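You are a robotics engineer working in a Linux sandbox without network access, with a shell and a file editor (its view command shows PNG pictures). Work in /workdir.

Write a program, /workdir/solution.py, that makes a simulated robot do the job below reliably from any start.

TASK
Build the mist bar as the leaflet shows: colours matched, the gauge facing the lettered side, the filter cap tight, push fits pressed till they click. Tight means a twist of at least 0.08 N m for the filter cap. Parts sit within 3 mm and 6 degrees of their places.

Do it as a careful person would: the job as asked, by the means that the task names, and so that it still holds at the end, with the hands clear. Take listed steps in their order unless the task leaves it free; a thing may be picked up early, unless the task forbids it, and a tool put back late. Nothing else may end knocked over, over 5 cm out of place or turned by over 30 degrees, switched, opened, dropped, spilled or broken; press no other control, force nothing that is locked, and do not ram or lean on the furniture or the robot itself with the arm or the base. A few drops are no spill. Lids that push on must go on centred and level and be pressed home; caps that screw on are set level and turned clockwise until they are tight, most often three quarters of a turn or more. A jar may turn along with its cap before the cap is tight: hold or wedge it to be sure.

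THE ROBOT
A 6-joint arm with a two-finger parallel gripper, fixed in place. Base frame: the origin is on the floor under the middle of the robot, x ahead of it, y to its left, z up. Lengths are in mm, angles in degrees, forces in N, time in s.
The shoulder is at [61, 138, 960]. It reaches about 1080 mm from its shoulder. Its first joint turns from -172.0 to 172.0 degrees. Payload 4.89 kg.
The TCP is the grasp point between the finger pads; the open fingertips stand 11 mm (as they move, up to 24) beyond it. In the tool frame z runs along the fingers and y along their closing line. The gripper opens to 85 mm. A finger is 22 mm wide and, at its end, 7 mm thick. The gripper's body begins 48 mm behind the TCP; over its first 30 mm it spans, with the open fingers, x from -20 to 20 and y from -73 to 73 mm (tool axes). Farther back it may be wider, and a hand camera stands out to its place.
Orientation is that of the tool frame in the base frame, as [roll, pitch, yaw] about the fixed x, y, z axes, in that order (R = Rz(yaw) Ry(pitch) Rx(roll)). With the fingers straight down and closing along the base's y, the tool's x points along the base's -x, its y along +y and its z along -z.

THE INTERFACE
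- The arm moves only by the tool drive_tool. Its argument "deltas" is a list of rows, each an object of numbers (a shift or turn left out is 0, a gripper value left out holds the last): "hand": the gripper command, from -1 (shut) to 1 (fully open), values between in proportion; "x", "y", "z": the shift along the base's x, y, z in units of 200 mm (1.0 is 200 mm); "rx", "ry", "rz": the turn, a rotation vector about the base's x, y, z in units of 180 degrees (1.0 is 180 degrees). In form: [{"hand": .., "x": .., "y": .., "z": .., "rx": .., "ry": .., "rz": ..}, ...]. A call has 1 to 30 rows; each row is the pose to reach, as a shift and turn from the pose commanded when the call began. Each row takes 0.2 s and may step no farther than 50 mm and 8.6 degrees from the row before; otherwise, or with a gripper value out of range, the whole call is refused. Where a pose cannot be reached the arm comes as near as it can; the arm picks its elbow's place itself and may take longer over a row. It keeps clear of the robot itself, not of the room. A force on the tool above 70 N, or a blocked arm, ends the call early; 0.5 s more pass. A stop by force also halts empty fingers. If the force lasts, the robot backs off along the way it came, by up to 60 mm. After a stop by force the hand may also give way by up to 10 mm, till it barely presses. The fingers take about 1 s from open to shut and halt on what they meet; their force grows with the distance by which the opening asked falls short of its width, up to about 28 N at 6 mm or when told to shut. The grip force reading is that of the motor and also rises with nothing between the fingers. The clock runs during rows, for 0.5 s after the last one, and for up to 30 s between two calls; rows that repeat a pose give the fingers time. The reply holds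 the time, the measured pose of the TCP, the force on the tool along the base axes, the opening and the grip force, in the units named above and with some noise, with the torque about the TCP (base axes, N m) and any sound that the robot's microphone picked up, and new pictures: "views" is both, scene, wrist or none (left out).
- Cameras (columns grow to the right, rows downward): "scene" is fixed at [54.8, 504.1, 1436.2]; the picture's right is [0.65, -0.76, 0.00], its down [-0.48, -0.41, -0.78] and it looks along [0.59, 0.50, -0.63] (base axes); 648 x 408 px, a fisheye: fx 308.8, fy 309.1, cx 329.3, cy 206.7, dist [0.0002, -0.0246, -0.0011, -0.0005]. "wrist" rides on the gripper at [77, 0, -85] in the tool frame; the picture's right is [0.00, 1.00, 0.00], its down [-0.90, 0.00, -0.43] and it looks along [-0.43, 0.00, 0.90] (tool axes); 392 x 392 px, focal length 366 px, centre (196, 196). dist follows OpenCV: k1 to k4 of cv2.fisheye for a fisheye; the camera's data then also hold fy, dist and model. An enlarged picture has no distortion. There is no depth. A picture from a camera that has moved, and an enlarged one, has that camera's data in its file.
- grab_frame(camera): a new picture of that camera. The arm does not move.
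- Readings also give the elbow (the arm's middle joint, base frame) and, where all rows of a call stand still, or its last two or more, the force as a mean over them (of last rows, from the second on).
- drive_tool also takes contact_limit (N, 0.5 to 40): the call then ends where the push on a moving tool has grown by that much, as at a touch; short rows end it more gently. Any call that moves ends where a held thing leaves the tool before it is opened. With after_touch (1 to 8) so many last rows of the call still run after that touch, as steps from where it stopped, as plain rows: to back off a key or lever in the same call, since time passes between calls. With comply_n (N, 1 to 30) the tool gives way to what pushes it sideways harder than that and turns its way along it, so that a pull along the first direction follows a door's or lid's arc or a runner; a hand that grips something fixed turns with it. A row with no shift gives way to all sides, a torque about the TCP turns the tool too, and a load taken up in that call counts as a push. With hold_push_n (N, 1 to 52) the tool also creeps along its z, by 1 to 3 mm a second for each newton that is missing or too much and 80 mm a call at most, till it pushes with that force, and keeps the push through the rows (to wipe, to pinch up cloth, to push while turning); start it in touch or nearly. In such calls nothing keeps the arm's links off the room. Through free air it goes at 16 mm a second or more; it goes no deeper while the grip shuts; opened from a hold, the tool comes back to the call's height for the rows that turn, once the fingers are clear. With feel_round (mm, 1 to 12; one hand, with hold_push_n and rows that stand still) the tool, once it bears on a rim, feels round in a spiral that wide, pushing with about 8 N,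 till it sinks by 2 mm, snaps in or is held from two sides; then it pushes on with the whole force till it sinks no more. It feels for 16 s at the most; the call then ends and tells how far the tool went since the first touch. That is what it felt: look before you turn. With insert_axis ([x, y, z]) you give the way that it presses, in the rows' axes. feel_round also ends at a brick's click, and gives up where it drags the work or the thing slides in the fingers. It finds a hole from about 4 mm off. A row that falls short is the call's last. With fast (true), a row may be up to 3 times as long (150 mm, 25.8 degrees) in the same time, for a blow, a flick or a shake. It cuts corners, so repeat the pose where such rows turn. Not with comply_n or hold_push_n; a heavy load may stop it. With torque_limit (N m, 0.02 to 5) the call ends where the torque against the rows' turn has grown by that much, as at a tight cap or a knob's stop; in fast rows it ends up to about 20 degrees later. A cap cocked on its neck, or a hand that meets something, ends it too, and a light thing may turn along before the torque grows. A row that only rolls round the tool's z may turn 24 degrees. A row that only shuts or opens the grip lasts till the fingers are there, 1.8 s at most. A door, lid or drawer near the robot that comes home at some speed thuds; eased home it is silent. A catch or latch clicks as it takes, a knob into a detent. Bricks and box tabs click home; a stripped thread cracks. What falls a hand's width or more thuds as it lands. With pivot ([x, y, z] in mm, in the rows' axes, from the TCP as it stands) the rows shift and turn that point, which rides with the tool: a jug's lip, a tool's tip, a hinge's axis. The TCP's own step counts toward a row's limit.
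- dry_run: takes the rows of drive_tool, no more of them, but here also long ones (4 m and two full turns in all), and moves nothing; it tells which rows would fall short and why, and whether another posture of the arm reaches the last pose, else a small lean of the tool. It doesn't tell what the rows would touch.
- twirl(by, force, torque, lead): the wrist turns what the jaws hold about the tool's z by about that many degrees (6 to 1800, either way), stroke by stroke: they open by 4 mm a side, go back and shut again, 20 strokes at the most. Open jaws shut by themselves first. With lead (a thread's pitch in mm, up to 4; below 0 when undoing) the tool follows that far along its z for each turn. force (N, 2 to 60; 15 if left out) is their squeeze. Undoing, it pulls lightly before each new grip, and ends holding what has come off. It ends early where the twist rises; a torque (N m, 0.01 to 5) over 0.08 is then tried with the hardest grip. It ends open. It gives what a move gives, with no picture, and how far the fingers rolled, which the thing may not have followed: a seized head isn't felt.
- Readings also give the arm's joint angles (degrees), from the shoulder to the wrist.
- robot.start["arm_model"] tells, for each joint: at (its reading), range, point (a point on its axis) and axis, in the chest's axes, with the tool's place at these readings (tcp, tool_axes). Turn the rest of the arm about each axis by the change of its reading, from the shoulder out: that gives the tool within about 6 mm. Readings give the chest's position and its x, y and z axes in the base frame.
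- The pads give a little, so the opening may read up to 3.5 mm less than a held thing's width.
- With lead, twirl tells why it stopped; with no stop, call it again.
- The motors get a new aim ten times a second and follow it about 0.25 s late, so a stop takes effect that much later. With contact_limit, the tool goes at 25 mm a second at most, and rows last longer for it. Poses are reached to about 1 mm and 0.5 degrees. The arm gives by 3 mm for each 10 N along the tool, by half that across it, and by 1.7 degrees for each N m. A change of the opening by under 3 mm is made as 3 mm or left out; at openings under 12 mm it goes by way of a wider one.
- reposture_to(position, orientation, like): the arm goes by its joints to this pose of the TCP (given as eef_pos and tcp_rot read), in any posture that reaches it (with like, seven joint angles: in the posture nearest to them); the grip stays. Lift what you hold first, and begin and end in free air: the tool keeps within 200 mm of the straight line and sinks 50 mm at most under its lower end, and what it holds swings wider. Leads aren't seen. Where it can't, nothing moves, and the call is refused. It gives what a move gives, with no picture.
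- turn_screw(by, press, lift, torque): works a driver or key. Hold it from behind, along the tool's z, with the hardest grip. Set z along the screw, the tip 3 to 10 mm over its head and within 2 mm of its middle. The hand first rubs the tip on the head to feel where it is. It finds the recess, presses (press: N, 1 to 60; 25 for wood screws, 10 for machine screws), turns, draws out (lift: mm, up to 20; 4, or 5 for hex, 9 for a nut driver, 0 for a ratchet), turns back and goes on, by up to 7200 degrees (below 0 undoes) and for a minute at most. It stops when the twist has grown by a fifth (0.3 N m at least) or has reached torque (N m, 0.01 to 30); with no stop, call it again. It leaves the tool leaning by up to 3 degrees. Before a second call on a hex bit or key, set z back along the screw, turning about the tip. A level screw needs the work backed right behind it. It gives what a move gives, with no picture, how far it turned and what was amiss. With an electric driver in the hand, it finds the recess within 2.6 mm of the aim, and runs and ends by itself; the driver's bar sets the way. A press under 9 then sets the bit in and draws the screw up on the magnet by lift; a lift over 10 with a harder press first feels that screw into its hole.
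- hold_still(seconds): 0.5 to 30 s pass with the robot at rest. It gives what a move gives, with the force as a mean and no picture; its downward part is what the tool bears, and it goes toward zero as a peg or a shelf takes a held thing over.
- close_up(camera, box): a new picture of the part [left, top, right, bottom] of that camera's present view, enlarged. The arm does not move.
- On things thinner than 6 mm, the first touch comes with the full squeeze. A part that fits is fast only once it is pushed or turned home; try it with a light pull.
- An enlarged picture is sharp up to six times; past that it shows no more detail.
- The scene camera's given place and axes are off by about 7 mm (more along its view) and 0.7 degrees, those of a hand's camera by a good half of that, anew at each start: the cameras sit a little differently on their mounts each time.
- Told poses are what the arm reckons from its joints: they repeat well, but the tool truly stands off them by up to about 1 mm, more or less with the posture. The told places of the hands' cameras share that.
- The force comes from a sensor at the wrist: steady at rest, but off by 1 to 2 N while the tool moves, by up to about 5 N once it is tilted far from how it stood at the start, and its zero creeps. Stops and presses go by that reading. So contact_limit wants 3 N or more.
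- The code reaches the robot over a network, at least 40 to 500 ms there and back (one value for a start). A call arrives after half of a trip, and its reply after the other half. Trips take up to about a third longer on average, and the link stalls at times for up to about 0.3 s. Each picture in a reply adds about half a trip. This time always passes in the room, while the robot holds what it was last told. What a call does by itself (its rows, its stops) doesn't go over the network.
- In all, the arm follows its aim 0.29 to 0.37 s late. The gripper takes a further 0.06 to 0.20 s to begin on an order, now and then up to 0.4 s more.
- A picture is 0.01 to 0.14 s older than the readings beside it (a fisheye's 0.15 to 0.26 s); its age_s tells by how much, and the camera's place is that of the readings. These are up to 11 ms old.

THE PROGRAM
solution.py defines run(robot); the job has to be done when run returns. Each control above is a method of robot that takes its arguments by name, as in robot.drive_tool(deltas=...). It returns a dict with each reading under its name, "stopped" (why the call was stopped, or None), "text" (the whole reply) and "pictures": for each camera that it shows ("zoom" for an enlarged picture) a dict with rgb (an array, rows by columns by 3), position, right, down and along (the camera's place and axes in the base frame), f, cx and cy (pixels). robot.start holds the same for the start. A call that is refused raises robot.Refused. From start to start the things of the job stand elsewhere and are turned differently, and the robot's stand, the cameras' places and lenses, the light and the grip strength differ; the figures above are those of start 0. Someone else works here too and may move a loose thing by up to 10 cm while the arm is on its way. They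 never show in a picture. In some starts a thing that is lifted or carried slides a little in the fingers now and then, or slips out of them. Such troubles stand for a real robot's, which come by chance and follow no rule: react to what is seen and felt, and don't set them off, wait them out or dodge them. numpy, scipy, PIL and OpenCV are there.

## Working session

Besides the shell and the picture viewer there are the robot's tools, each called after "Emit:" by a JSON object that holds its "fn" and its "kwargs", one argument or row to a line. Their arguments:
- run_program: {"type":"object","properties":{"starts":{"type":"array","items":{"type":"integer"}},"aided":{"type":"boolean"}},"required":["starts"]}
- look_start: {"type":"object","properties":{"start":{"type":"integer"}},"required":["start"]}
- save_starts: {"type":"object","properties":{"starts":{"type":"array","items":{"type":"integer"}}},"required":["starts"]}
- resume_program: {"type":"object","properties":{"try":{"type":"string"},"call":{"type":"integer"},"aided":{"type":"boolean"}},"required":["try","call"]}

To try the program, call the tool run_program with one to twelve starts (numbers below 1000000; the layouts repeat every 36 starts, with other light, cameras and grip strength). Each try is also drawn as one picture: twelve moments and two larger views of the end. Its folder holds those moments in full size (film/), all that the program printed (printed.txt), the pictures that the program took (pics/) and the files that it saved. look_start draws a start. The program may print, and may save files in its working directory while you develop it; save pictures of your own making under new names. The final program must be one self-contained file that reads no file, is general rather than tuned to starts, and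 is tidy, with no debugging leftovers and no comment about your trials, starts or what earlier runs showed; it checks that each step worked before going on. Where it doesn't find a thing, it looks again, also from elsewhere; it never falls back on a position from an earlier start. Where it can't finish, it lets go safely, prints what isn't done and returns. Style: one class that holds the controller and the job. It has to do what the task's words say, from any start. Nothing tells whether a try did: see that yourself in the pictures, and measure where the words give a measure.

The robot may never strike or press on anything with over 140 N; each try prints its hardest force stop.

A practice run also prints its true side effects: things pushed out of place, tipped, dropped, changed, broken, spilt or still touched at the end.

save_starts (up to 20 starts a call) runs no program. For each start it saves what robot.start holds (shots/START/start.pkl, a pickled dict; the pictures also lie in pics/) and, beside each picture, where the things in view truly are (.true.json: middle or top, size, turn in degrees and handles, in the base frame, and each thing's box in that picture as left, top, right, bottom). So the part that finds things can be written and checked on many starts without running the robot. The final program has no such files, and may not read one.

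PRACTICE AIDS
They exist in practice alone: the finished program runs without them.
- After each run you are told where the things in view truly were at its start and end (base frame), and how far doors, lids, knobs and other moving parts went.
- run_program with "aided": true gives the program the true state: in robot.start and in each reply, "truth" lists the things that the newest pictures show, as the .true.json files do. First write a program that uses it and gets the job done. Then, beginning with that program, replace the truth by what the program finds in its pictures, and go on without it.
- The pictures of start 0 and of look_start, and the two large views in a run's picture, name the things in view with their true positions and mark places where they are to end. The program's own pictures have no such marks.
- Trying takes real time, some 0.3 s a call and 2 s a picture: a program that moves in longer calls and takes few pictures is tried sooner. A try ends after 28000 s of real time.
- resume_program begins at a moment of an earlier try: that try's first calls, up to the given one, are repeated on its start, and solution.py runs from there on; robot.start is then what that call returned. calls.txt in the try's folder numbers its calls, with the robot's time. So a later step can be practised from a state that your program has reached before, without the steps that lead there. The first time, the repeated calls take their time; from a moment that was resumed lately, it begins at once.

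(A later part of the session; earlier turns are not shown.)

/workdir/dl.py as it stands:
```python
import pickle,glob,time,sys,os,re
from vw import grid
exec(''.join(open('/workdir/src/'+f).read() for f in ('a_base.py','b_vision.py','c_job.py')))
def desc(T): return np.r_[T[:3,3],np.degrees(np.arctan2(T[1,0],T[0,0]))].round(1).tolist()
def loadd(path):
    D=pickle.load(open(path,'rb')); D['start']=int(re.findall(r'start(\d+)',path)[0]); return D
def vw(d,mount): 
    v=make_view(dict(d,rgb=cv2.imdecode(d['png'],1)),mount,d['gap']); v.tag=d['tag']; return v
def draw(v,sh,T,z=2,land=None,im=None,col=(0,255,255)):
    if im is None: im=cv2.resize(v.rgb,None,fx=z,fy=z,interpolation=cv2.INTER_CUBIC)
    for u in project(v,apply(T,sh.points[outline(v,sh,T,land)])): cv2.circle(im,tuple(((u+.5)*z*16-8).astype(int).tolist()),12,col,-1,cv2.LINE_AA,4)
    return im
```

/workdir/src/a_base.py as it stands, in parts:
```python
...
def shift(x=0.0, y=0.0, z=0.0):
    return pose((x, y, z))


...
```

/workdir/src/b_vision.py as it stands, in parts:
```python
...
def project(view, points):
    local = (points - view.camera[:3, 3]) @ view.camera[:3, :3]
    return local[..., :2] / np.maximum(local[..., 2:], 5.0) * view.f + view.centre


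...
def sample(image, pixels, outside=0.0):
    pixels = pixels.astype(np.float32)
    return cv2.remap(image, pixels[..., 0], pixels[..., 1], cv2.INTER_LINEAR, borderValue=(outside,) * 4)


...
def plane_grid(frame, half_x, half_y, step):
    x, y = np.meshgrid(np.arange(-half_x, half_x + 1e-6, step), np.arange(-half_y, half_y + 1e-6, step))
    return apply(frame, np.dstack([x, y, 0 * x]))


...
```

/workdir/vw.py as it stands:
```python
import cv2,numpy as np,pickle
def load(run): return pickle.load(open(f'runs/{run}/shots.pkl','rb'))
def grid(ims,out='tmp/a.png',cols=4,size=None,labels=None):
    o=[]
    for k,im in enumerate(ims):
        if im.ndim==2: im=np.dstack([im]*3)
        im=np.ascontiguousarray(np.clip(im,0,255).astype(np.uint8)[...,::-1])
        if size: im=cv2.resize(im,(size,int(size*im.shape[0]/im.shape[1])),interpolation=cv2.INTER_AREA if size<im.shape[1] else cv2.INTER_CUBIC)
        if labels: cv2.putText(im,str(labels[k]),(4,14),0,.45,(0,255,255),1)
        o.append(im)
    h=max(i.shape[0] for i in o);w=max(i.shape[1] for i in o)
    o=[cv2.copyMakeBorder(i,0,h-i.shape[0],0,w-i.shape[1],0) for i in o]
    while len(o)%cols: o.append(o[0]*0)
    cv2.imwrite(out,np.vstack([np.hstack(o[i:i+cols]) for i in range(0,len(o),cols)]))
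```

Emit:
{"fn": "run_program", "kwargs": {
  "starts": [108,109,111,113,116,118,122,123,130,132,138,139],
  "aided": true
}}

```text
start 108: the program ran to its end; ended at 212 s after 88 calls; force stops 0; side effects: none; picture: runs/013_start108/film.png
truly, at the start (base frame, mm): mist bar manifold middle [593.0, 446.0, 760.0], turned -43.0 degrees; filter cartridge middle [194.0, 571.0, 728.0], turned -41.0 degrees; riser pipe middle [790.0, 276.0, 739.0], turned -54.0 degrees; mist nozzle middle [593.0, 320.0, 741.0], turned -97.0 degrees; riser pipe middle [779.0, 235.0, 763.0], turned -43.0 degrees; mist nozzle middle [916.0, 184.0, 729.0], turned -88.0 degrees; riser pipe middle [823.0, 194.0, 769.0], turned -43.0 degrees; mist nozzle middle [656.0, 141.0, 730.0], turned 119.0 degrees; filter cap middle [261.0, 532.0, 742.0], turned 116.0 degrees; valve wheel middle [456.0, 341.0, 738.0], turned 133.0 degrees; pressure gauge middle [302.0, 601.0, 741.0], turned 122.0 degrees; mist bar board middle [603.0, 449.0, 732.0], turned -43.0 degrees
truly, at the end (base frame, mm): mist bar manifold middle [593.0, 446.0, 760.0], turned -43.0 degrees; filter cartridge middle [194.0, 571.0, 728.0], turned -41.0 degrees; riser pipe middle [790.0, 276.0, 739.0], turned -54.0 degrees; mist nozzle middle [593.0, 320.0, 741.0], turned -97.0 degrees; riser pipe middle [779.0, 235.0, 763.0], turned -43.0 degrees; mist nozzle middle [916.0, 184.0, 729.0], turned -88.0 degrees; riser pipe middle [823.0, 194.0, 769.0], turned -43.0 degrees; mist nozzle middle [656.0, 141.0, 730.0], turned 119.0 degrees; filter cap middle [261.0, 532.0, 742.0], turned 116.0 degrees; valve wheel middle [456.0, 341.0, 738.0], turned 133.0 degrees; pressure gauge middle [302.0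, 601.0, 741.0], turned 122.0 degrees; mist bar board middle [603.0, 449.0, 732.0], turned -43.0 degrees; plant guide card middle [1311.0, 79.0, 829.0], turned -143.0 degrees; plastic beaker middle [1241.0, -79.0, 801.0], turned -135.0 degrees
cal True [596.7, 441.3, 770.1, -43.3] [-3.8 -1.3  1.6] [-0.16  0.17 -0.34] 68.0
board [603.8, 449.2, 732.1, -43.4] 0.58 [([603.0, 449.0, 732.0], -43.0)] 100.2
parts 10 13 212.0

start 109: the program ran to its end; ended at 223 s after 92 calls; force stops 0; side effects: none; picture: runs/013_start109/film.png
truly, at the start (base frame, mm): mist bar manifold middle [598.0, 546.0, 760.0], turned -43.0 degrees; filter cartridge middle [291.0, 743.0, 754.0], turned -117.0 degrees; riser pipe middle [754.0, 321.0, 739.0], turned -78.0 degrees; mist nozzle middle [678.0, 219.0, 730.0], turned -175.0 degrees; riser pipe middle [788.0, 338.0, 763.0], turned -43.0 degrees; mist nozzle middle [684.0, 303.0, 742.0], turned 18.0 degrees; riser pipe middle [832.0, 297.0, 769.0], turned -43.0 degrees; mist nozzle middle [747.0, 266.0, 742.0], turned -23.0 degrees; filter cap middle [323.0, 572.0, 741.0], turned 21.0 degrees; valve wheel middle [457.0, 518.0, 743.0], turned 147.0 degrees; pressure gauge middle [448.0, 683.0, 741.0], turned -52.0 degrees
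truly, at the end (base frame, mm): mist bar manifold middle [598.0, 546.0, 760.0], turned -43.0 degrees; filter cartridge middle [291.0, 743.0, 754.0], turned -117.0 degrees; riser pipe middle [754.0, 321.0, 739.0], turned -78.0 degrees; mist nozzle middle [678.0, 219.0, 730.0], turned -175.0 degrees; riser pipe middle [788.0, 338.0, 763.0], turned -43.0 degrees; mist nozzle middle [684.0, 303.0, 742.0], turned 18.0 degrees; riser pipe middle [832.0, 297.0, 769.0], turned -43.0 degrees; mist nozzle middle [747.0, 266.0, 742.0], turned -23.0 degrees; filter cap middle [323.0, 572.0, 741.0], turned 21.0 degrees; valve wheel middle [457.0, 518.0, 743.0], turned 147.0 degrees; pressure gauge middle [448.0, 683.0, 741.0], turned -52.0 degrees; mist bar board middle [609.0, 550.0, 732.0], turned -43.0 degrees
truly, parts that move: saucers drawer slides from 0 (shut) to 270 (open) mm: 0 at the start, 0 to 0 on the way, 0 at the end
cal True [602.4, 542.4, 769.2, -43.5] [6.1 3.9 5.1] [ 0.38 -0.52  0.78] 66.2
board [610.1, 547.6, 731.2, -42.8] 0.25 [([609.0, 550.0, 732.0], -43.0)] 99.7
parts 10 11 222.4

start 111: the program ran to its end; ended at 285 s after 104 calls; force stops 0; side effects: none; picture: runs/013_start111/film.png
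truly, at the start (base frame, mm): mist bar manifold middle [627.0, 665.0, 760.0], turned 139.0 degrees; filter cartridge middle [552.0, 556.0, 754.0], turned 152.0 degrees; riser pipe middle [796.0, 397.0, 739.0], turned 113.0 degrees; riser pipe middle [802.0, 443.0, 763.0], turned -41.0 degrees; riser pipe middle [847.0, 404.0, 769.0], turned -41.0 degrees; filter cap middle [434.0, 679.0, 747.0], turned 56.0 degrees; pressure gauge middle [264.0, 809.0, 741.0], turned -40.0 degrees
truly, at the end (base frame, mm): mist bar manifold middle [627.0, 665.0, 760.0], turned 139.0 degrees; filter cartridge middle [552.0, 556.0, 754.0], turned 152.0 degrees; riser pipe middle [796.0, 397.0, 739.0], turned 113.0 degrees; riser pipe middle [802.0, 443.0, 763.0], turned -41.0 degrees; mist nozzle middle [727.0, 475.0, 741.0], turned -60.0 degrees; riser pipe middle [847.0, 404.0, 769.0], turned -41.0 degrees; filter cap middle [434.0, 679.0, 747.0], turned 56.0 degrees; pressure gauge middle [264.0, 809.0, 741.0], turned -40.0 degrees; mist bar board middle [619.0, 651.0, 732.0], turned -41.0 degrees
truly, parts that move: saucers drawer slides from 0 (shut) to 270 (open) mm: 0 at the start, 0 to 0 on the way, 0 at the end
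cal True [623.9, 668.3, 771.1, 138.4] [4.7 0.8 4.9] [-0.03 -0.14  0.04] 82.7
board [620.3, 651.5, 733.1, -41.4] 0.47 [([619.0, 651.0, 732.0], -41.0), ([723.0, 759.0, 478.0], -45.0)] 127.0
parts 12 13 284.3

start 113: the program ran to its end; ended at 261 s after 102 calls; force stops 0; side effects: none; picture: runs/013_start113/film.png
truly, at the start (base frame, mm): mist bar manifold middle [595.0, 453.0, 760.0], turned -56.0 degrees; filter cartridge middle [457.0, 672.0, 754.0], turned -42.0 degrees; riser pipe middle [758.0, 228.0, 739.0], turned -128.0 degrees; mist nozzle middle [697.0, 143.0, 729.0], turned -117.0 degrees; riser pipe middle [809.0, 245.0, 763.0], turned -45.0 degrees; riser pipe middle [851.0, 202.0, 769.0], turned -45.0 degrees; filter cap middle [343.0, 646.0, 747.0], turned 145.0 degrees; valve wheel middle [748.0, 486.0, 743.0], turned -137.0 degrees; pressure gauge middle [483.0, 381.0, 737.0], turned 19.0 degrees
truly, at the end (base frame, mm): mist bar manifold middle [595.0, 453.0, 760.0], turned -56.0 degrees; filter cartridge middle [457.0, 672.0, 754.0], turned -42.0 degrees; riser pipe middle [758.0, 228.0, 739.0], turned -128.0 degrees; mist nozzle middle [697.0, 143.0, 729.0], turned -117.0 degrees; riser pipe middle [809.0, 245.0, 763.0], turned -45.0 degrees; mist nozzle middle [746.0, 143.0, 742.0], turned -88.0 degrees; riser pipe middle [851.0, 202.0, 769.0], turned -45.0 degrees; filter cap middle [343.0, 646.0, 747.0], turned 145.0 degrees; valve wheel middle [748.0, 486.0, 743.0], turned -137.0 degrees; pressure gauge middle [483.0, 381.0, 737.0], turned 19.0 degrees; mist bar board middle [640.0, 465.0, 732.0], turned -45.0 degrees
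cal True [597.6, 448.2, 770.0, -56.1] [-4.3  1.6 -2.5] [ 0.25 -0.06 -0.28] 72.2
board [640.6, 465.5, 732.0, -45.2] 0.56 [([640.0, 465.0, 732.0], -45.0), ([723.0, 617.0, 568.0], -45.0), ([723.0, 617.0, 478.0], -45.0)] 105.5
parts 13 13 260.2

start 116: the program ran to its end; ended at 222 s after 89 calls; force stops 0; side effects: none; picture: runs/013_start116/film.png
truly, at the start (base frame, mm): mist bar manifold middle [545.0, 516.0, 760.0], turned 158.0 degrees; riser pipe middle [725.0, 320.0, 739.0], turned 70.0 degrees; mist nozzle middle [790.0, 287.0, 741.0], turned 85.0 degrees; riser pipe middle [735.0, 243.0, 763.0], turned -47.0 degrees; mist nozzle middle [619.0, 219.0, 741.0], turned 50.0 degrees; riser pipe middle [776.0, 199.0, 769.0], turned -47.0 degrees; mist nozzle middle [496.0, 342.0, 741.0], turned 44.0 degrees; filter cap middle [327.0, 602.0, 747.0], turned 64.0 degrees; valve wheel middle [763.0, 513.0, 732.0], turned -45.0 degrees; pressure gauge middle [350.0, 501.0, 741.0], turned 34.0 degrees
truly, at the end (base frame, mm): mist bar manifold middle [545.0, 516.0, 760.0], turned 158.0 degrees; riser pipe middle [725.0, 320.0, 739.0], turned 70.0 degrees; mist nozzle middle [790.0, 287.0, 741.0], turned 85.0 degrees; riser pipe middle [735.0, 243.0, 763.0], turned -47.0 degrees; mist nozzle middle [619.0, 219.0, 741.0], turned 50.0 degrees; riser pipe middle [776.0, 199.0, 769.0], turned -47.0 degrees; mist nozzle middle [496.0, 342.0, 741.0], turned 44.0 degrees; filter cap middle [327.0, 602.0, 747.0], turned 64.0 degrees; valve wheel middle [763.0, 513.0, 732.0], turned -45.0 degrees; pressure gauge middle [350.0, 501.0, 741.0], turned 34.0 degrees; mist bar board middle [573.0, 468.0, 732.0], turned -47.0 degrees
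cal True [539.8, 517.6, 770.2, 158.3] [0.3 1.  0.4] [ 0.42 -0.04  0.13] 70.2
board [572.6, 468.4, 732.1, -46.9] 0.51 [([573.0, 468.0, 732.0], -47.0)] 102.8
parts 10 10 222.0

start 118: the program ran to its end; ended at 224 s after 90 calls; force stops 0; side effects: none; picture: runs/013_start118/film.png
truly, at the start (base frame, mm): mist bar manifold middle [509.0, 577.0, 760.0], turned -54.0 degrees; filter cartridge middle [179.0, 596.0, 742.0], turned -54.0 degrees; riser pipe middle [705.0, 297.0, 763.0], turned -44.0 degrees; riser pipe middle [748.0, 256.0, 769.0], turned -44.0 degrees; filter cap middle [199.0, 664.0, 747.0], turned 20.0 degrees; valve wheel middle [361.0, 438.0, 732.0], turned -132.0 degrees; pressure gauge middle [450.0, 405.0, 741.0], turned -143.0 degrees
truly, at the end (base frame, mm): mist bar manifold middle [509.0, 577.0, 760.0], turned -54.0 degrees; filter cartridge middle [179.0, 596.0, 742.0], turned -54.0 degrees; riser pipe middle [705.0, 297.0, 763.0], turned -44.0 degrees; riser pipe middle [748.0, 256.0, 769.0], turned -44.0 degrees; mist nozzle middle [745.0, 214.0, 741.0], turned 55.0 degrees; filter cap middle [199.0, 664.0, 747.0], turned 20.0 degrees; valve wheel middle [361.0, 438.0, 732.0], turned -132.0 degrees; pressure gauge middle [450.0, 405.0, 741.0], turned -143.0 degrees; mist bar board middle [531.0, 513.0, 732.0], turned -44.0 degrees
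cal True [512.1, 572.7, 770.3, -54.1] [3.9 3.8 4.6] [0.12 0.07 0.33] 68.9
board [530.2, 513.3, 732.3, -44.0] 0.41 [([531.0, 513.0, 732.0], -44.0)] 104.8
parts 10 11 223.9

start 122: the program ran to its end; ended at 217 s after 90 calls; force stops 0; side effects: none; picture: runs/013_start122/film.png
truly, at the start (base frame, mm): mist bar manifold middle [578.0, 518.0, 760.0], turned -45.0 degrees; filter cartridge middle [259.0, 660.0, 754.0], turned 156.0 degrees; riser pipe middle [713.0, 288.0, 739.0], turned -170.0 degrees; mist nozzle middle [825.0, 341.0, 741.0], turned -102.0 degrees; riser pipe middle [759.0, 301.0, 763.0], turned -45.0 degrees; mist nozzle middle [554.0, 311.0, 729.0], turned 0.0 degrees; riser pipe middle [801.0, 259.0, 769.0], turned -45.0 degrees; mist nozzle middle [749.0, 220.0, 741.0], turned -125.0 degrees; filter cap middle [274.0, 579.0, 735.0], turned 106.0 degrees; valve wheel middle [570.0, 684.0, 743.0], turned 126.0 degrees; pressure gauge middle [357.0, 512.0, 737.0], turned 40.0 degrees
truly, at the end (base frame, mm): mist bar manifold middle [578.0, 518.0, 760.0], turned -45.0 degrees; filter cartridge middle [259.0, 660.0, 754.0], turned 156.0 degrees; riser pipe middle [713.0, 288.0, 739.0], turned -170.0 degrees; mist nozzle middle [825.0, 341.0, 741.0], turned -102.0 degrees; riser pipe middle [759.0, 301.0, 763.0], turned -45.0 degrees; mist nozzle middle [554.0, 311.0, 729.0], turned 0.0 degrees; riser pipe middle [801.0, 259.0, 769.0], turned -45.0 degrees; mist nozzle middle [749.0, 220.0, 741.0], turned -125.0 degrees; filter cap middle [274.0, 579.0, 735.0], turned 106.0 degrees; valve wheel middle [570.0, 684.0, 743.0], turned 126.0 degrees; pressure gauge middle [357.0, 512.0, 737.0], turned 40.0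 degrees; mist bar board middle [589.0, 521.0, 732.0], turned -45.0 degrees
cal True [582.3, 514.0, 770.2, -45.1] [-3.3 -3.  -3.8] [ 0.13 -0.23  0.  ] 64.7
board [589.5, 521.7, 732.2, -45.1] 0.52 [([589.0, 521.0, 732.0], -45.0)] 102.9
parts 10 10 216.6

start 123: the program ran to its end; ended at 244 s after 91 calls; force stops 0; side effects: none; picture: runs/013_start123/film.png
truly, at the start (base frame, mm): mist bar manifold middle [520.0, 505.0, 760.0], turned 138.0 degrees; filter cartridge middle [312.0, 544.0, 754.0], turned 82.0 degrees; riser pipe middle [782.0, 315.0, 739.0], turned 169.0 degrees; mist nozzle middle [782.0, 482.0, 741.0], turned 130.0 degrees; riser pipe middle [717.0, 298.0, 763.0], turned -46.0 degrees; mist nozzle middle [366.0, 549.0, 742.0], turned 87.0 degrees; riser pipe middle [759.0, 255.0, 769.0], turned -46.0 degrees; mist nozzle middle [774.0, 418.0, 742.0], turned 175.0 degrees; filter cap middle [353.0, 646.0, 747.0], turned 32.0 degrees; valve wheel middle [547.0, 710.0, 743.0], turned -145.0 degrees; pressure gauge middle [224.0, 595.0, 732.0], turned -45.0 degrees
truly, at the end (base frame, mm): mist bar manifold middle [520.0, 505.0, 760.0], turned 138.0 degrees; filter cartridge middle [312.0, 544.0, 754.0], turned 82.0 degrees; riser pipe middle [782.0, 315.0, 739.0], turned 169.0 degrees; mist nozzle middle [782.0, 482.0, 741.0], turned 130.0 degrees; riser pipe middle [717.0, 298.0, 763.0], turned -46.0 degrees; mist nozzle middle [366.0, 549.0, 742.0], turned 87.0 degrees; riser pipe middle [759.0, 255.0, 769.0], turned -46.0 degrees; mist nozzle middle [774.0, 418.0, 742.0], turned 175.0 degrees; filter cap middle [353.0, 646.0, 747.0], turned 32.0 degrees; valve wheel middle [547.0, 710.0, 743.0],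 turned -145.0 degrees; pressure gauge middle [224.0, 595.0, 732.0], turned -45.0 degrees; mist bar board middle [550.0, 519.0, 732.0], turned -46.0 degrees
cal True [516.9, 508.3, 770.0, 138.3] [-0.1 -2.7 -4.7] [-0.31  0.72 -0.28] 75.5
board [551.2, 519.7, 732.0, -45.7] 0.63 [([550.0, 519.0, 732.0], -46.0)] 111.0
parts 10 10 243.5

start 130: the program ran to its end; ended at 231 s after 89 calls; force stops 0; side effects: none; picture: runs/013_start130/film.png
truly, at the start (base frame, mm): mist bar manifold middle [639.0, 401.0, 760.0], turned -145.0 degrees; filter cartridge middle [465.0, 696.0, 754.0], turned -158.0 degrees; riser pipe middle [775.0, 257.0, 739.0], turned -39.0 degrees; mist nozzle middle [822.0, 417.0, 741.0], turned -60.0 degrees; riser pipe middle [808.0, 243.0, 763.0], turned -45.0 degrees; mist nozzle middle [818.0, 548.0, 729.0], turned 32.0 degrees; riser pipe middle [851.0, 200.0, 769.0], turned -45.0 degrees; mist nozzle middle [900.0, 380.0, 741.0], turned -115.0 degrees; filter cap middle [411.0, 441.0, 742.0], turned 172.0 degrees; valve wheel middle [638.0, 660.0, 743.0], turned -76.0 degrees; pressure gauge middle [549.0, 553.0, 741.0], turned -104.0 degrees; mist bar board middle [639.0, 462.0, 732.0], turned -45.0 degrees
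truly, at the end (base frame, mm): mist bar manifold middle [639.0, 401.0, 760.0], turned -145.0 degrees; filter cartridge middle [465.0, 696.0, 754.0], turned -158.0 degrees; riser pipe middle [775.0, 257.0, 739.0], turned -39.0 degrees; mist nozzle middle [822.0, 417.0, 741.0], turned -60.0 degrees; riser pipe middle [808.0, 243.0, 763.0], turned -45.0 degrees; mist nozzle middle [818.0, 548.0, 729.0], turned 32.0 degrees; riser pipe middle [851.0, 200.0, 769.0], turned -45.0 degrees; mist nozzle middle [900.0, 380.0, 741.0], turned -115.0 degrees; filter cap middle [411.0, 441.0, 742.0], turned 172.0 degrees; valve wheel middle [638.0, 660.0, 743.0], turned -76.0 degrees; pressure gauge middle [549.0, 553.0, 741.0], turned -104.0 degrees; mist bar board middle [639.0, 462.0, 732.0], turned -45.0 degrees
cal True [635.2, 396.7, 770.0, -145.0] [-1.3 -4.4  2.8] [0.31 0.34 0.38] 71.5
board [639.3, 461.8, 732.0, -45.0] 0.55 [([639.0, 462.0, 732.0], -45.0)] 104.8
parts 10 10 230.4

start 132: the program ran to its end; ended at 234 s after 91 calls; force stops 0; side effects: none; picture: runs/013_start132/film.png
truly, at the start (base frame, mm): mist bar manifold middle [626.0, 488.0, 760.0], turned -31.0 degrees; filter cartridge middle [517.0, 442.0, 754.0], turned -151.0 degrees; riser pipe middle [783.0, 279.0, 739.0], turned -143.0 degrees; mist nozzle middle [932.0, 176.0, 729.0], turned 52.0 degrees; riser pipe middle [844.0, 278.0, 763.0], turned -45.0 degrees; mist nozzle middle [595.0, 327.0, 729.0], turned -161.0 degrees; riser pipe middle [886.0, 235.0, 769.0], turned -45.0 degrees; mist nozzle middle [489.0, 424.0, 729.0], turned 45.0 degrees; filter cap middle [288.0, 620.0, 738.0], turned 145.0 degrees; valve wheel middle [926.0, 429.0, 743.0], turned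 143.0 degrees; pressure gauge middle [641.0, 672.0, 741.0], turned 52.0 degrees
truly, at the end (base frame, mm): mist bar manifold middle [626.0, 488.0, 760.0], turned -31.0 degrees; filter cartridge middle [517.0, 442.0, 754.0], turned -151.0 degrees; riser pipe middle [783.0, 279.0, 739.0], turned -143.0 degrees; mist nozzle middle [932.0, 176.0, 729.0], turned 52.0 degrees; riser pipe middle [844.0, 278.0, 763.0], turned -45.0 degrees; mist nozzle middle [595.0, 327.0, 729.0], turned -161.0 degrees; riser pipe middle [886.0, 235.0, 769.0], turned -45.0 degrees; mist nozzle middle [489.0, 424.0, 729.0], turned 45.0 degrees; filter cap middle [288.0, 620.0, 738.0], turned 145.0 degrees; valve wheel middle [926.0, 429.0, 743.0], turned 143.0 degrees; pressure gauge middle [641.0, 672.0, 741.0], turned 52.0 degrees; mist bar board middle [674.0, 497.0, 732.0], turned -45.0 degrees
cal True [631.3, 485.5, 770.2, -30.9] [ 2.9  0.3 -7. ] [0.06 0.18 0.18] 67.7
board [674.8, 497.7, 732.2, -45.0] 0.54 [([674.0, 497.0, 732.0], -45.0)] 109.3
parts 10 11 233.6

start 138: the program ran to its end; ended at 307 s after 105 calls; force stops 0; side effects: none; picture: runs/013_start138/film.png
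truly, at the start (base frame, mm): mist bar manifold middle [666.0, 572.0, 760.0], turned 20.0 degrees; filter cartridge middle [450.0, 512.0, 754.0], turned -1.0 degrees; riser pipe middle [768.0, 304.0, 739.0], turned 109.0 degrees; mist nozzle middle [698.0, 370.0, 741.0], turned 54.0 degrees; riser pipe middle [773.0, 349.0, 763.0], turned -45.0 degrees; mist nozzle middle [409.0, 487.0, 729.0], turned 1.0 degrees; riser pipe middle [815.0, 306.0, 769.0], turned -45.0 degrees; mist nozzle middle [730.0, 166.0, 729.0], turned 10.0 degrees; filter cap middle [518.0, 729.0, 747.0], turned -29.0 degrees; valve wheel middle [536.0, 393.0, 736.0], turned 143.0 degrees; pressure gauge middle [417.0, 603.0, 741.0], turned -104.0 degrees; mist bar board middle [603.0, 568.0, 732.0], turned -45.0 degrees
truly, at the end (base frame, mm): mist bar manifold middle [666.0, 572.0, 760.0], turned 20.0 degrees; filter cartridge middle [450.0, 512.0, 754.0], turned -1.0 degrees; riser pipe middle [768.0, 304.0, 739.0], turned 109.0 degrees; riser pipe middle [773.0, 349.0, 763.0], turned -45.0 degrees; riser pipe middle [815.0, 306.0, 769.0], turned -45.0 degrees; mist nozzle middle [730.0, 166.0, 729.0], turned 10.0 degrees; filter cap middle [518.0, 729.0, 747.0], turned -29.0 degrees; valve wheel middle [536.0, 393.0, 736.0], turned 143.0 degrees; pressure gauge middle [417.0, 603.0, 741.0], turned -104.0 degrees; plant guide card middle [1029.0, -145.0, 829.0], turned -113.0 degrees
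cal True [670.1, 574.7, 770.1, 20.3] [ 2.9 -2.3  4.1] [-0.31 -0.25 -0.71] 74.7
board [602.1, 569.9, 732.1, -44.8] 0.52 [([603.0, 568.0, 732.0], -45.0), ([723.0, 688.0, 478.0], -45.0)] 116.5
parts 13 17 305.9

start 139: the program ran to its end; ended at 238 s after 94 calls; force stops 0; side effects: none; picture: runs/013_start139/film.png
truly, at the start (base frame, mm): mist bar manifold middle [667.0, 615.0, 760.0], turned -47.0 degrees; filter cartridge middle [350.0, 698.0, 728.0], turned -52.0 degrees; riser pipe middle [802.0, 400.0, 739.0], turned -150.0 degrees; mist nozzle middle [659.0, 319.0, 729.0], turned -59.0 degrees; riser pipe middle [841.0, 394.0, 763.0], turned -47.0 degrees; mist nozzle middle [430.0, 533.0, 729.0], turned 40.0 degrees; riser pipe middle [883.0, 351.0, 769.0], turned -47.0 degrees; mist nozzle middle [781.0, 607.0, 742.0], turned -17.0 degrees; filter cap middle [465.0, 662.0, 747.0], turned 27.0 degrees; valve wheel middle [898.0, 483.0, 743.0], turned -171.0 degrees; pressure gauge middle [308.0, 807.0, 742.0], turned -153.0 degrees
truly, at the end (base frame, mm): mist bar manifold middle [667.0, 615.0, 760.0], turned -47.0 degrees; filter cartridge middle [350.0, 698.0, 728.0], turned -52.0 degrees; riser pipe middle [802.0, 400.0, 739.0], turned -150.0 degrees; mist nozzle middle [659.0, 319.0, 729.0], turned -59.0 degrees; riser pipe middle [841.0, 394.0, 763.0], turned -47.0 degrees; mist nozzle middle [430.0, 533.0, 729.0], turned 40.0 degrees; riser pipe middle [883.0, 351.0, 769.0], turned -47.0 degrees; mist nozzle middle [781.0, 607.0, 742.0], turned -17.0 degrees; filter cap middle [465.0, 662.0, 747.0], turned 27.0 degrees; valve wheel middle [898.0, 483.0, 743.0], turned -171.0 degrees; pressure gauge middle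 [308.0, 807.0, 742.0], turned -153.0 degrees; mist bar board middle [678.0, 618.0, 732.0], turned -47.0 degrees
truly, parts that move: saucers drawer slides from 0 (shut) to 270 (open) mm: 0 at the start, 0 to 0 on the way, 0 at the end
cal True [670.6, 610.7, 770.6, -46.5] [  0.9   1.6 -10.8] [ 0.25 -0.1   0.05] 62.2
board [677.6, 617.8, 732.6, -46.5] 0.61 [([678.0, 618.0, 732.0], -47.0)] 111.4
parts 10 11 237.3
```

```bash
cd /workdir && cat > t3.py <<'E'
exec(open('/workdir/dl.py').read())
ims=[]
for path in sorted(glob.glob('runs/01[23]_*/data.pkl')):
    D=loadd(path); rows={}
    for d in D['shots']:
        if d['tag']=='sweep':
            v=vw(d,D['mount']); L=np.log(v.smooth+10); C=np.dstack([L[...,0]-L[...,1],L[...,1]-L[...,2],v.smooth[...,1]]); C[v.fingers>0]=np.nan
            g=plane_grid(D['board'],380,150,4); s=sample(C,project(v,g),np.nan).reshape(-1,3); s=s[np.isfinite(s).all(1)]
            if len(s)>500: rows.setdefault('board',[]).append(np.median(s,0))
            g=plane_grid(D['board']@shift(0,-190,-12),380,15,4); s=sample(C,project(v,g),np.nan).reshape(-1,3); s=s[np.isfinite(s).all(1)]
            if len(s)>100: rows.setdefault('table',[]).append(np.median(s,0))
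        elif d['tag'][0]=='part' and d['tag'][1]['name'] in('filter cartridge','filter cap'):
            v=vw(d,D['mount']); L=np.log(v.smooth+10); C=np.dstack([L[...,0]-L[...,1],L[...,1]-L[...,2],v.smooth[...,1]])
            rows.setdefault(d['tag'][1]['name'][7:10],[]).append(np.median(C[180:212,180:212].reshape(-1,3),0))
            rows.setdefault('bg',[]).append(np.median(C.reshape(-1,3),0))
            if 'cart' in d['tag'][1]['name']: ims.append(v.rgb)
    print(D['start'],*[k+' %.2f %.2f (%.2f-%.2f) L%d-%d'%(*np.median(r,0)[:2],np.min(np.array(r)[:,:2].sum(1)),np.max(np.array(r)[:,:2].sum(1)),np.min(r,0)[2],np.max(r,0)[2]) for k,r in sorted(rows.items())],sep=' | ')
grid(ims,cols=9,size=190)
E
python3 t3.py
```

```text
21 | bg 0.18 0.33 (0.50-0.54) L91-107 | board 0.17 0.31 (0.47-0.50) L134-167 | cap 0.02 0.04 (0.05-0.07) L58-70 | car 0.10 0.18 (0.24-0.31) L90-101 | table 0.26 0.34 (0.57-0.62) L101-114
108 | bg 0.23 0.30 (0.50-0.58) L81-102 | board 0.20 0.32 (0.49-0.53) L148-190 | cap 0.04 0.01 (0.04-0.05) L38-49 | car 0.06 0.08 (0.12-0.15) L136-160 | table 0.27 0.32 (0.58-0.60) L103-130
109 | bg 0.17 0.31 (0.40-0.54) L93-136 | board 0.16 0.30 (0.44-0.48) L155-205 | cap 0.04 0.05 (0.07-0.09) L41-51 | car 0.10 0.18 (0.28-0.28) L104-125 | table 0.23 0.32 (0.50-0.58) L114-136
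111 | bg 0.21 0.35 (0.55-0.58) L89-144 | board 0.20 0.34 (0.53-0.55) L147-172 | cap 0.07 0.06 (0.13-0.13) L56-69 | car 0.10 0.16 (0.26-0.26) L90-95 | table 0.28 0.35 (0.61-0.64) L94-129
113 | bg 0.24 0.36 (0.58-0.62) L111-126 | board 0.23 0.35 (0.56-0.59) L148-187 | cap 0.10 0.09 (0.18-0.19) L26-79 | car 0.13 0.19 (0.30-0.34) L99-103 | table 0.31 0.37 (0.66-0.68) L93-132
116 | bg 0.25 0.37 (0.58-0.65) L99-119 | board 0.23 0.35 (0.57-0.60) L115-167 | cap 0.09 0.08 (0.16-0.17) L41-78 | car 0.16 0.23 (0.35-0.42) L91-92 | table 0.32 0.37 (0.67-0.70) L94-124
118 | bg 0.17 0.32 (0.47-0.56) L97-118 | board 0.16 0.32 (0.47-0.50) L117-162 | cap 0.02 0.05 (0.05-0.08) L29-75 | car 0.08 0.14 (0.20-0.25) L85-139 | table 0.25 0.34 (0.57-0.61) L90-108
122 | bg 0.22 0.33 (0.52-0.59) L76-124 | board 0.20 0.32 (0.51-0.54) L134-170 | cap 0.05 0.05 (0.10-0.10) L46-75 | car 0.13 0.18 (0.28-0.33) L92-122 | table 0.29 0.34 (0.61-0.66) L93-113
123 | bg 0.17 0.30 (0.45-0.49) L132-146 | board 0.16 0.29 (0.42-0.48) L143-199 | cap 0.02 0.03 (0.05-0.05) L57-91 | car 0.08 0.13 (0.19-0.23) L120-146 | table 0.21 0.19 (0.37-0.47) L107-124
130 | bg 0.21 0.34 (0.54-0.60) L100-158 | board 0.20 0.34 (0.51-0.55) L151-199 | cap 0.06 0.06 (0.11-0.12) L44-57 | car 0.11 0.18 (0.27-0.33) L122-125 | table 0.28 0.34 (0.61-0.63) L111-141
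132 | bg 0.18 0.35 (0.49-0.58) L98-113 | board 0.16 0.34 (0.41-0.51) L168-221 | cap 0.02 0.06 (0.05-0.12) L55-60 | car 0.05 0.14 (0.19-0.20) L120-126 | table 0.24 0.36 (0.58-0.62) L109-131
138 | bg 0.24 0.35 (0.58-0.62) L104-135 | board 0.23 0.34 (0.55-0.58) L140-181 | cap 0.10 0.08 (0.16-0.21) L22-59 | car 0.15 0.19 (0.31-0.36) L92-129 | table 0.31 0.36 (0.65-0.70) L100-134
139 | bg 0.26 0.37 (0.57-0.68) L83-117 | board 0.20 0.36 (0.55-0.58) L170-178 | cap 0.07 0.09 (0.16-0.16) L57-77 | car 0.08 0.14 (0.21-0.22) L144-155 | table 0.29 0.38 (0.64-0.69) L105-140
```

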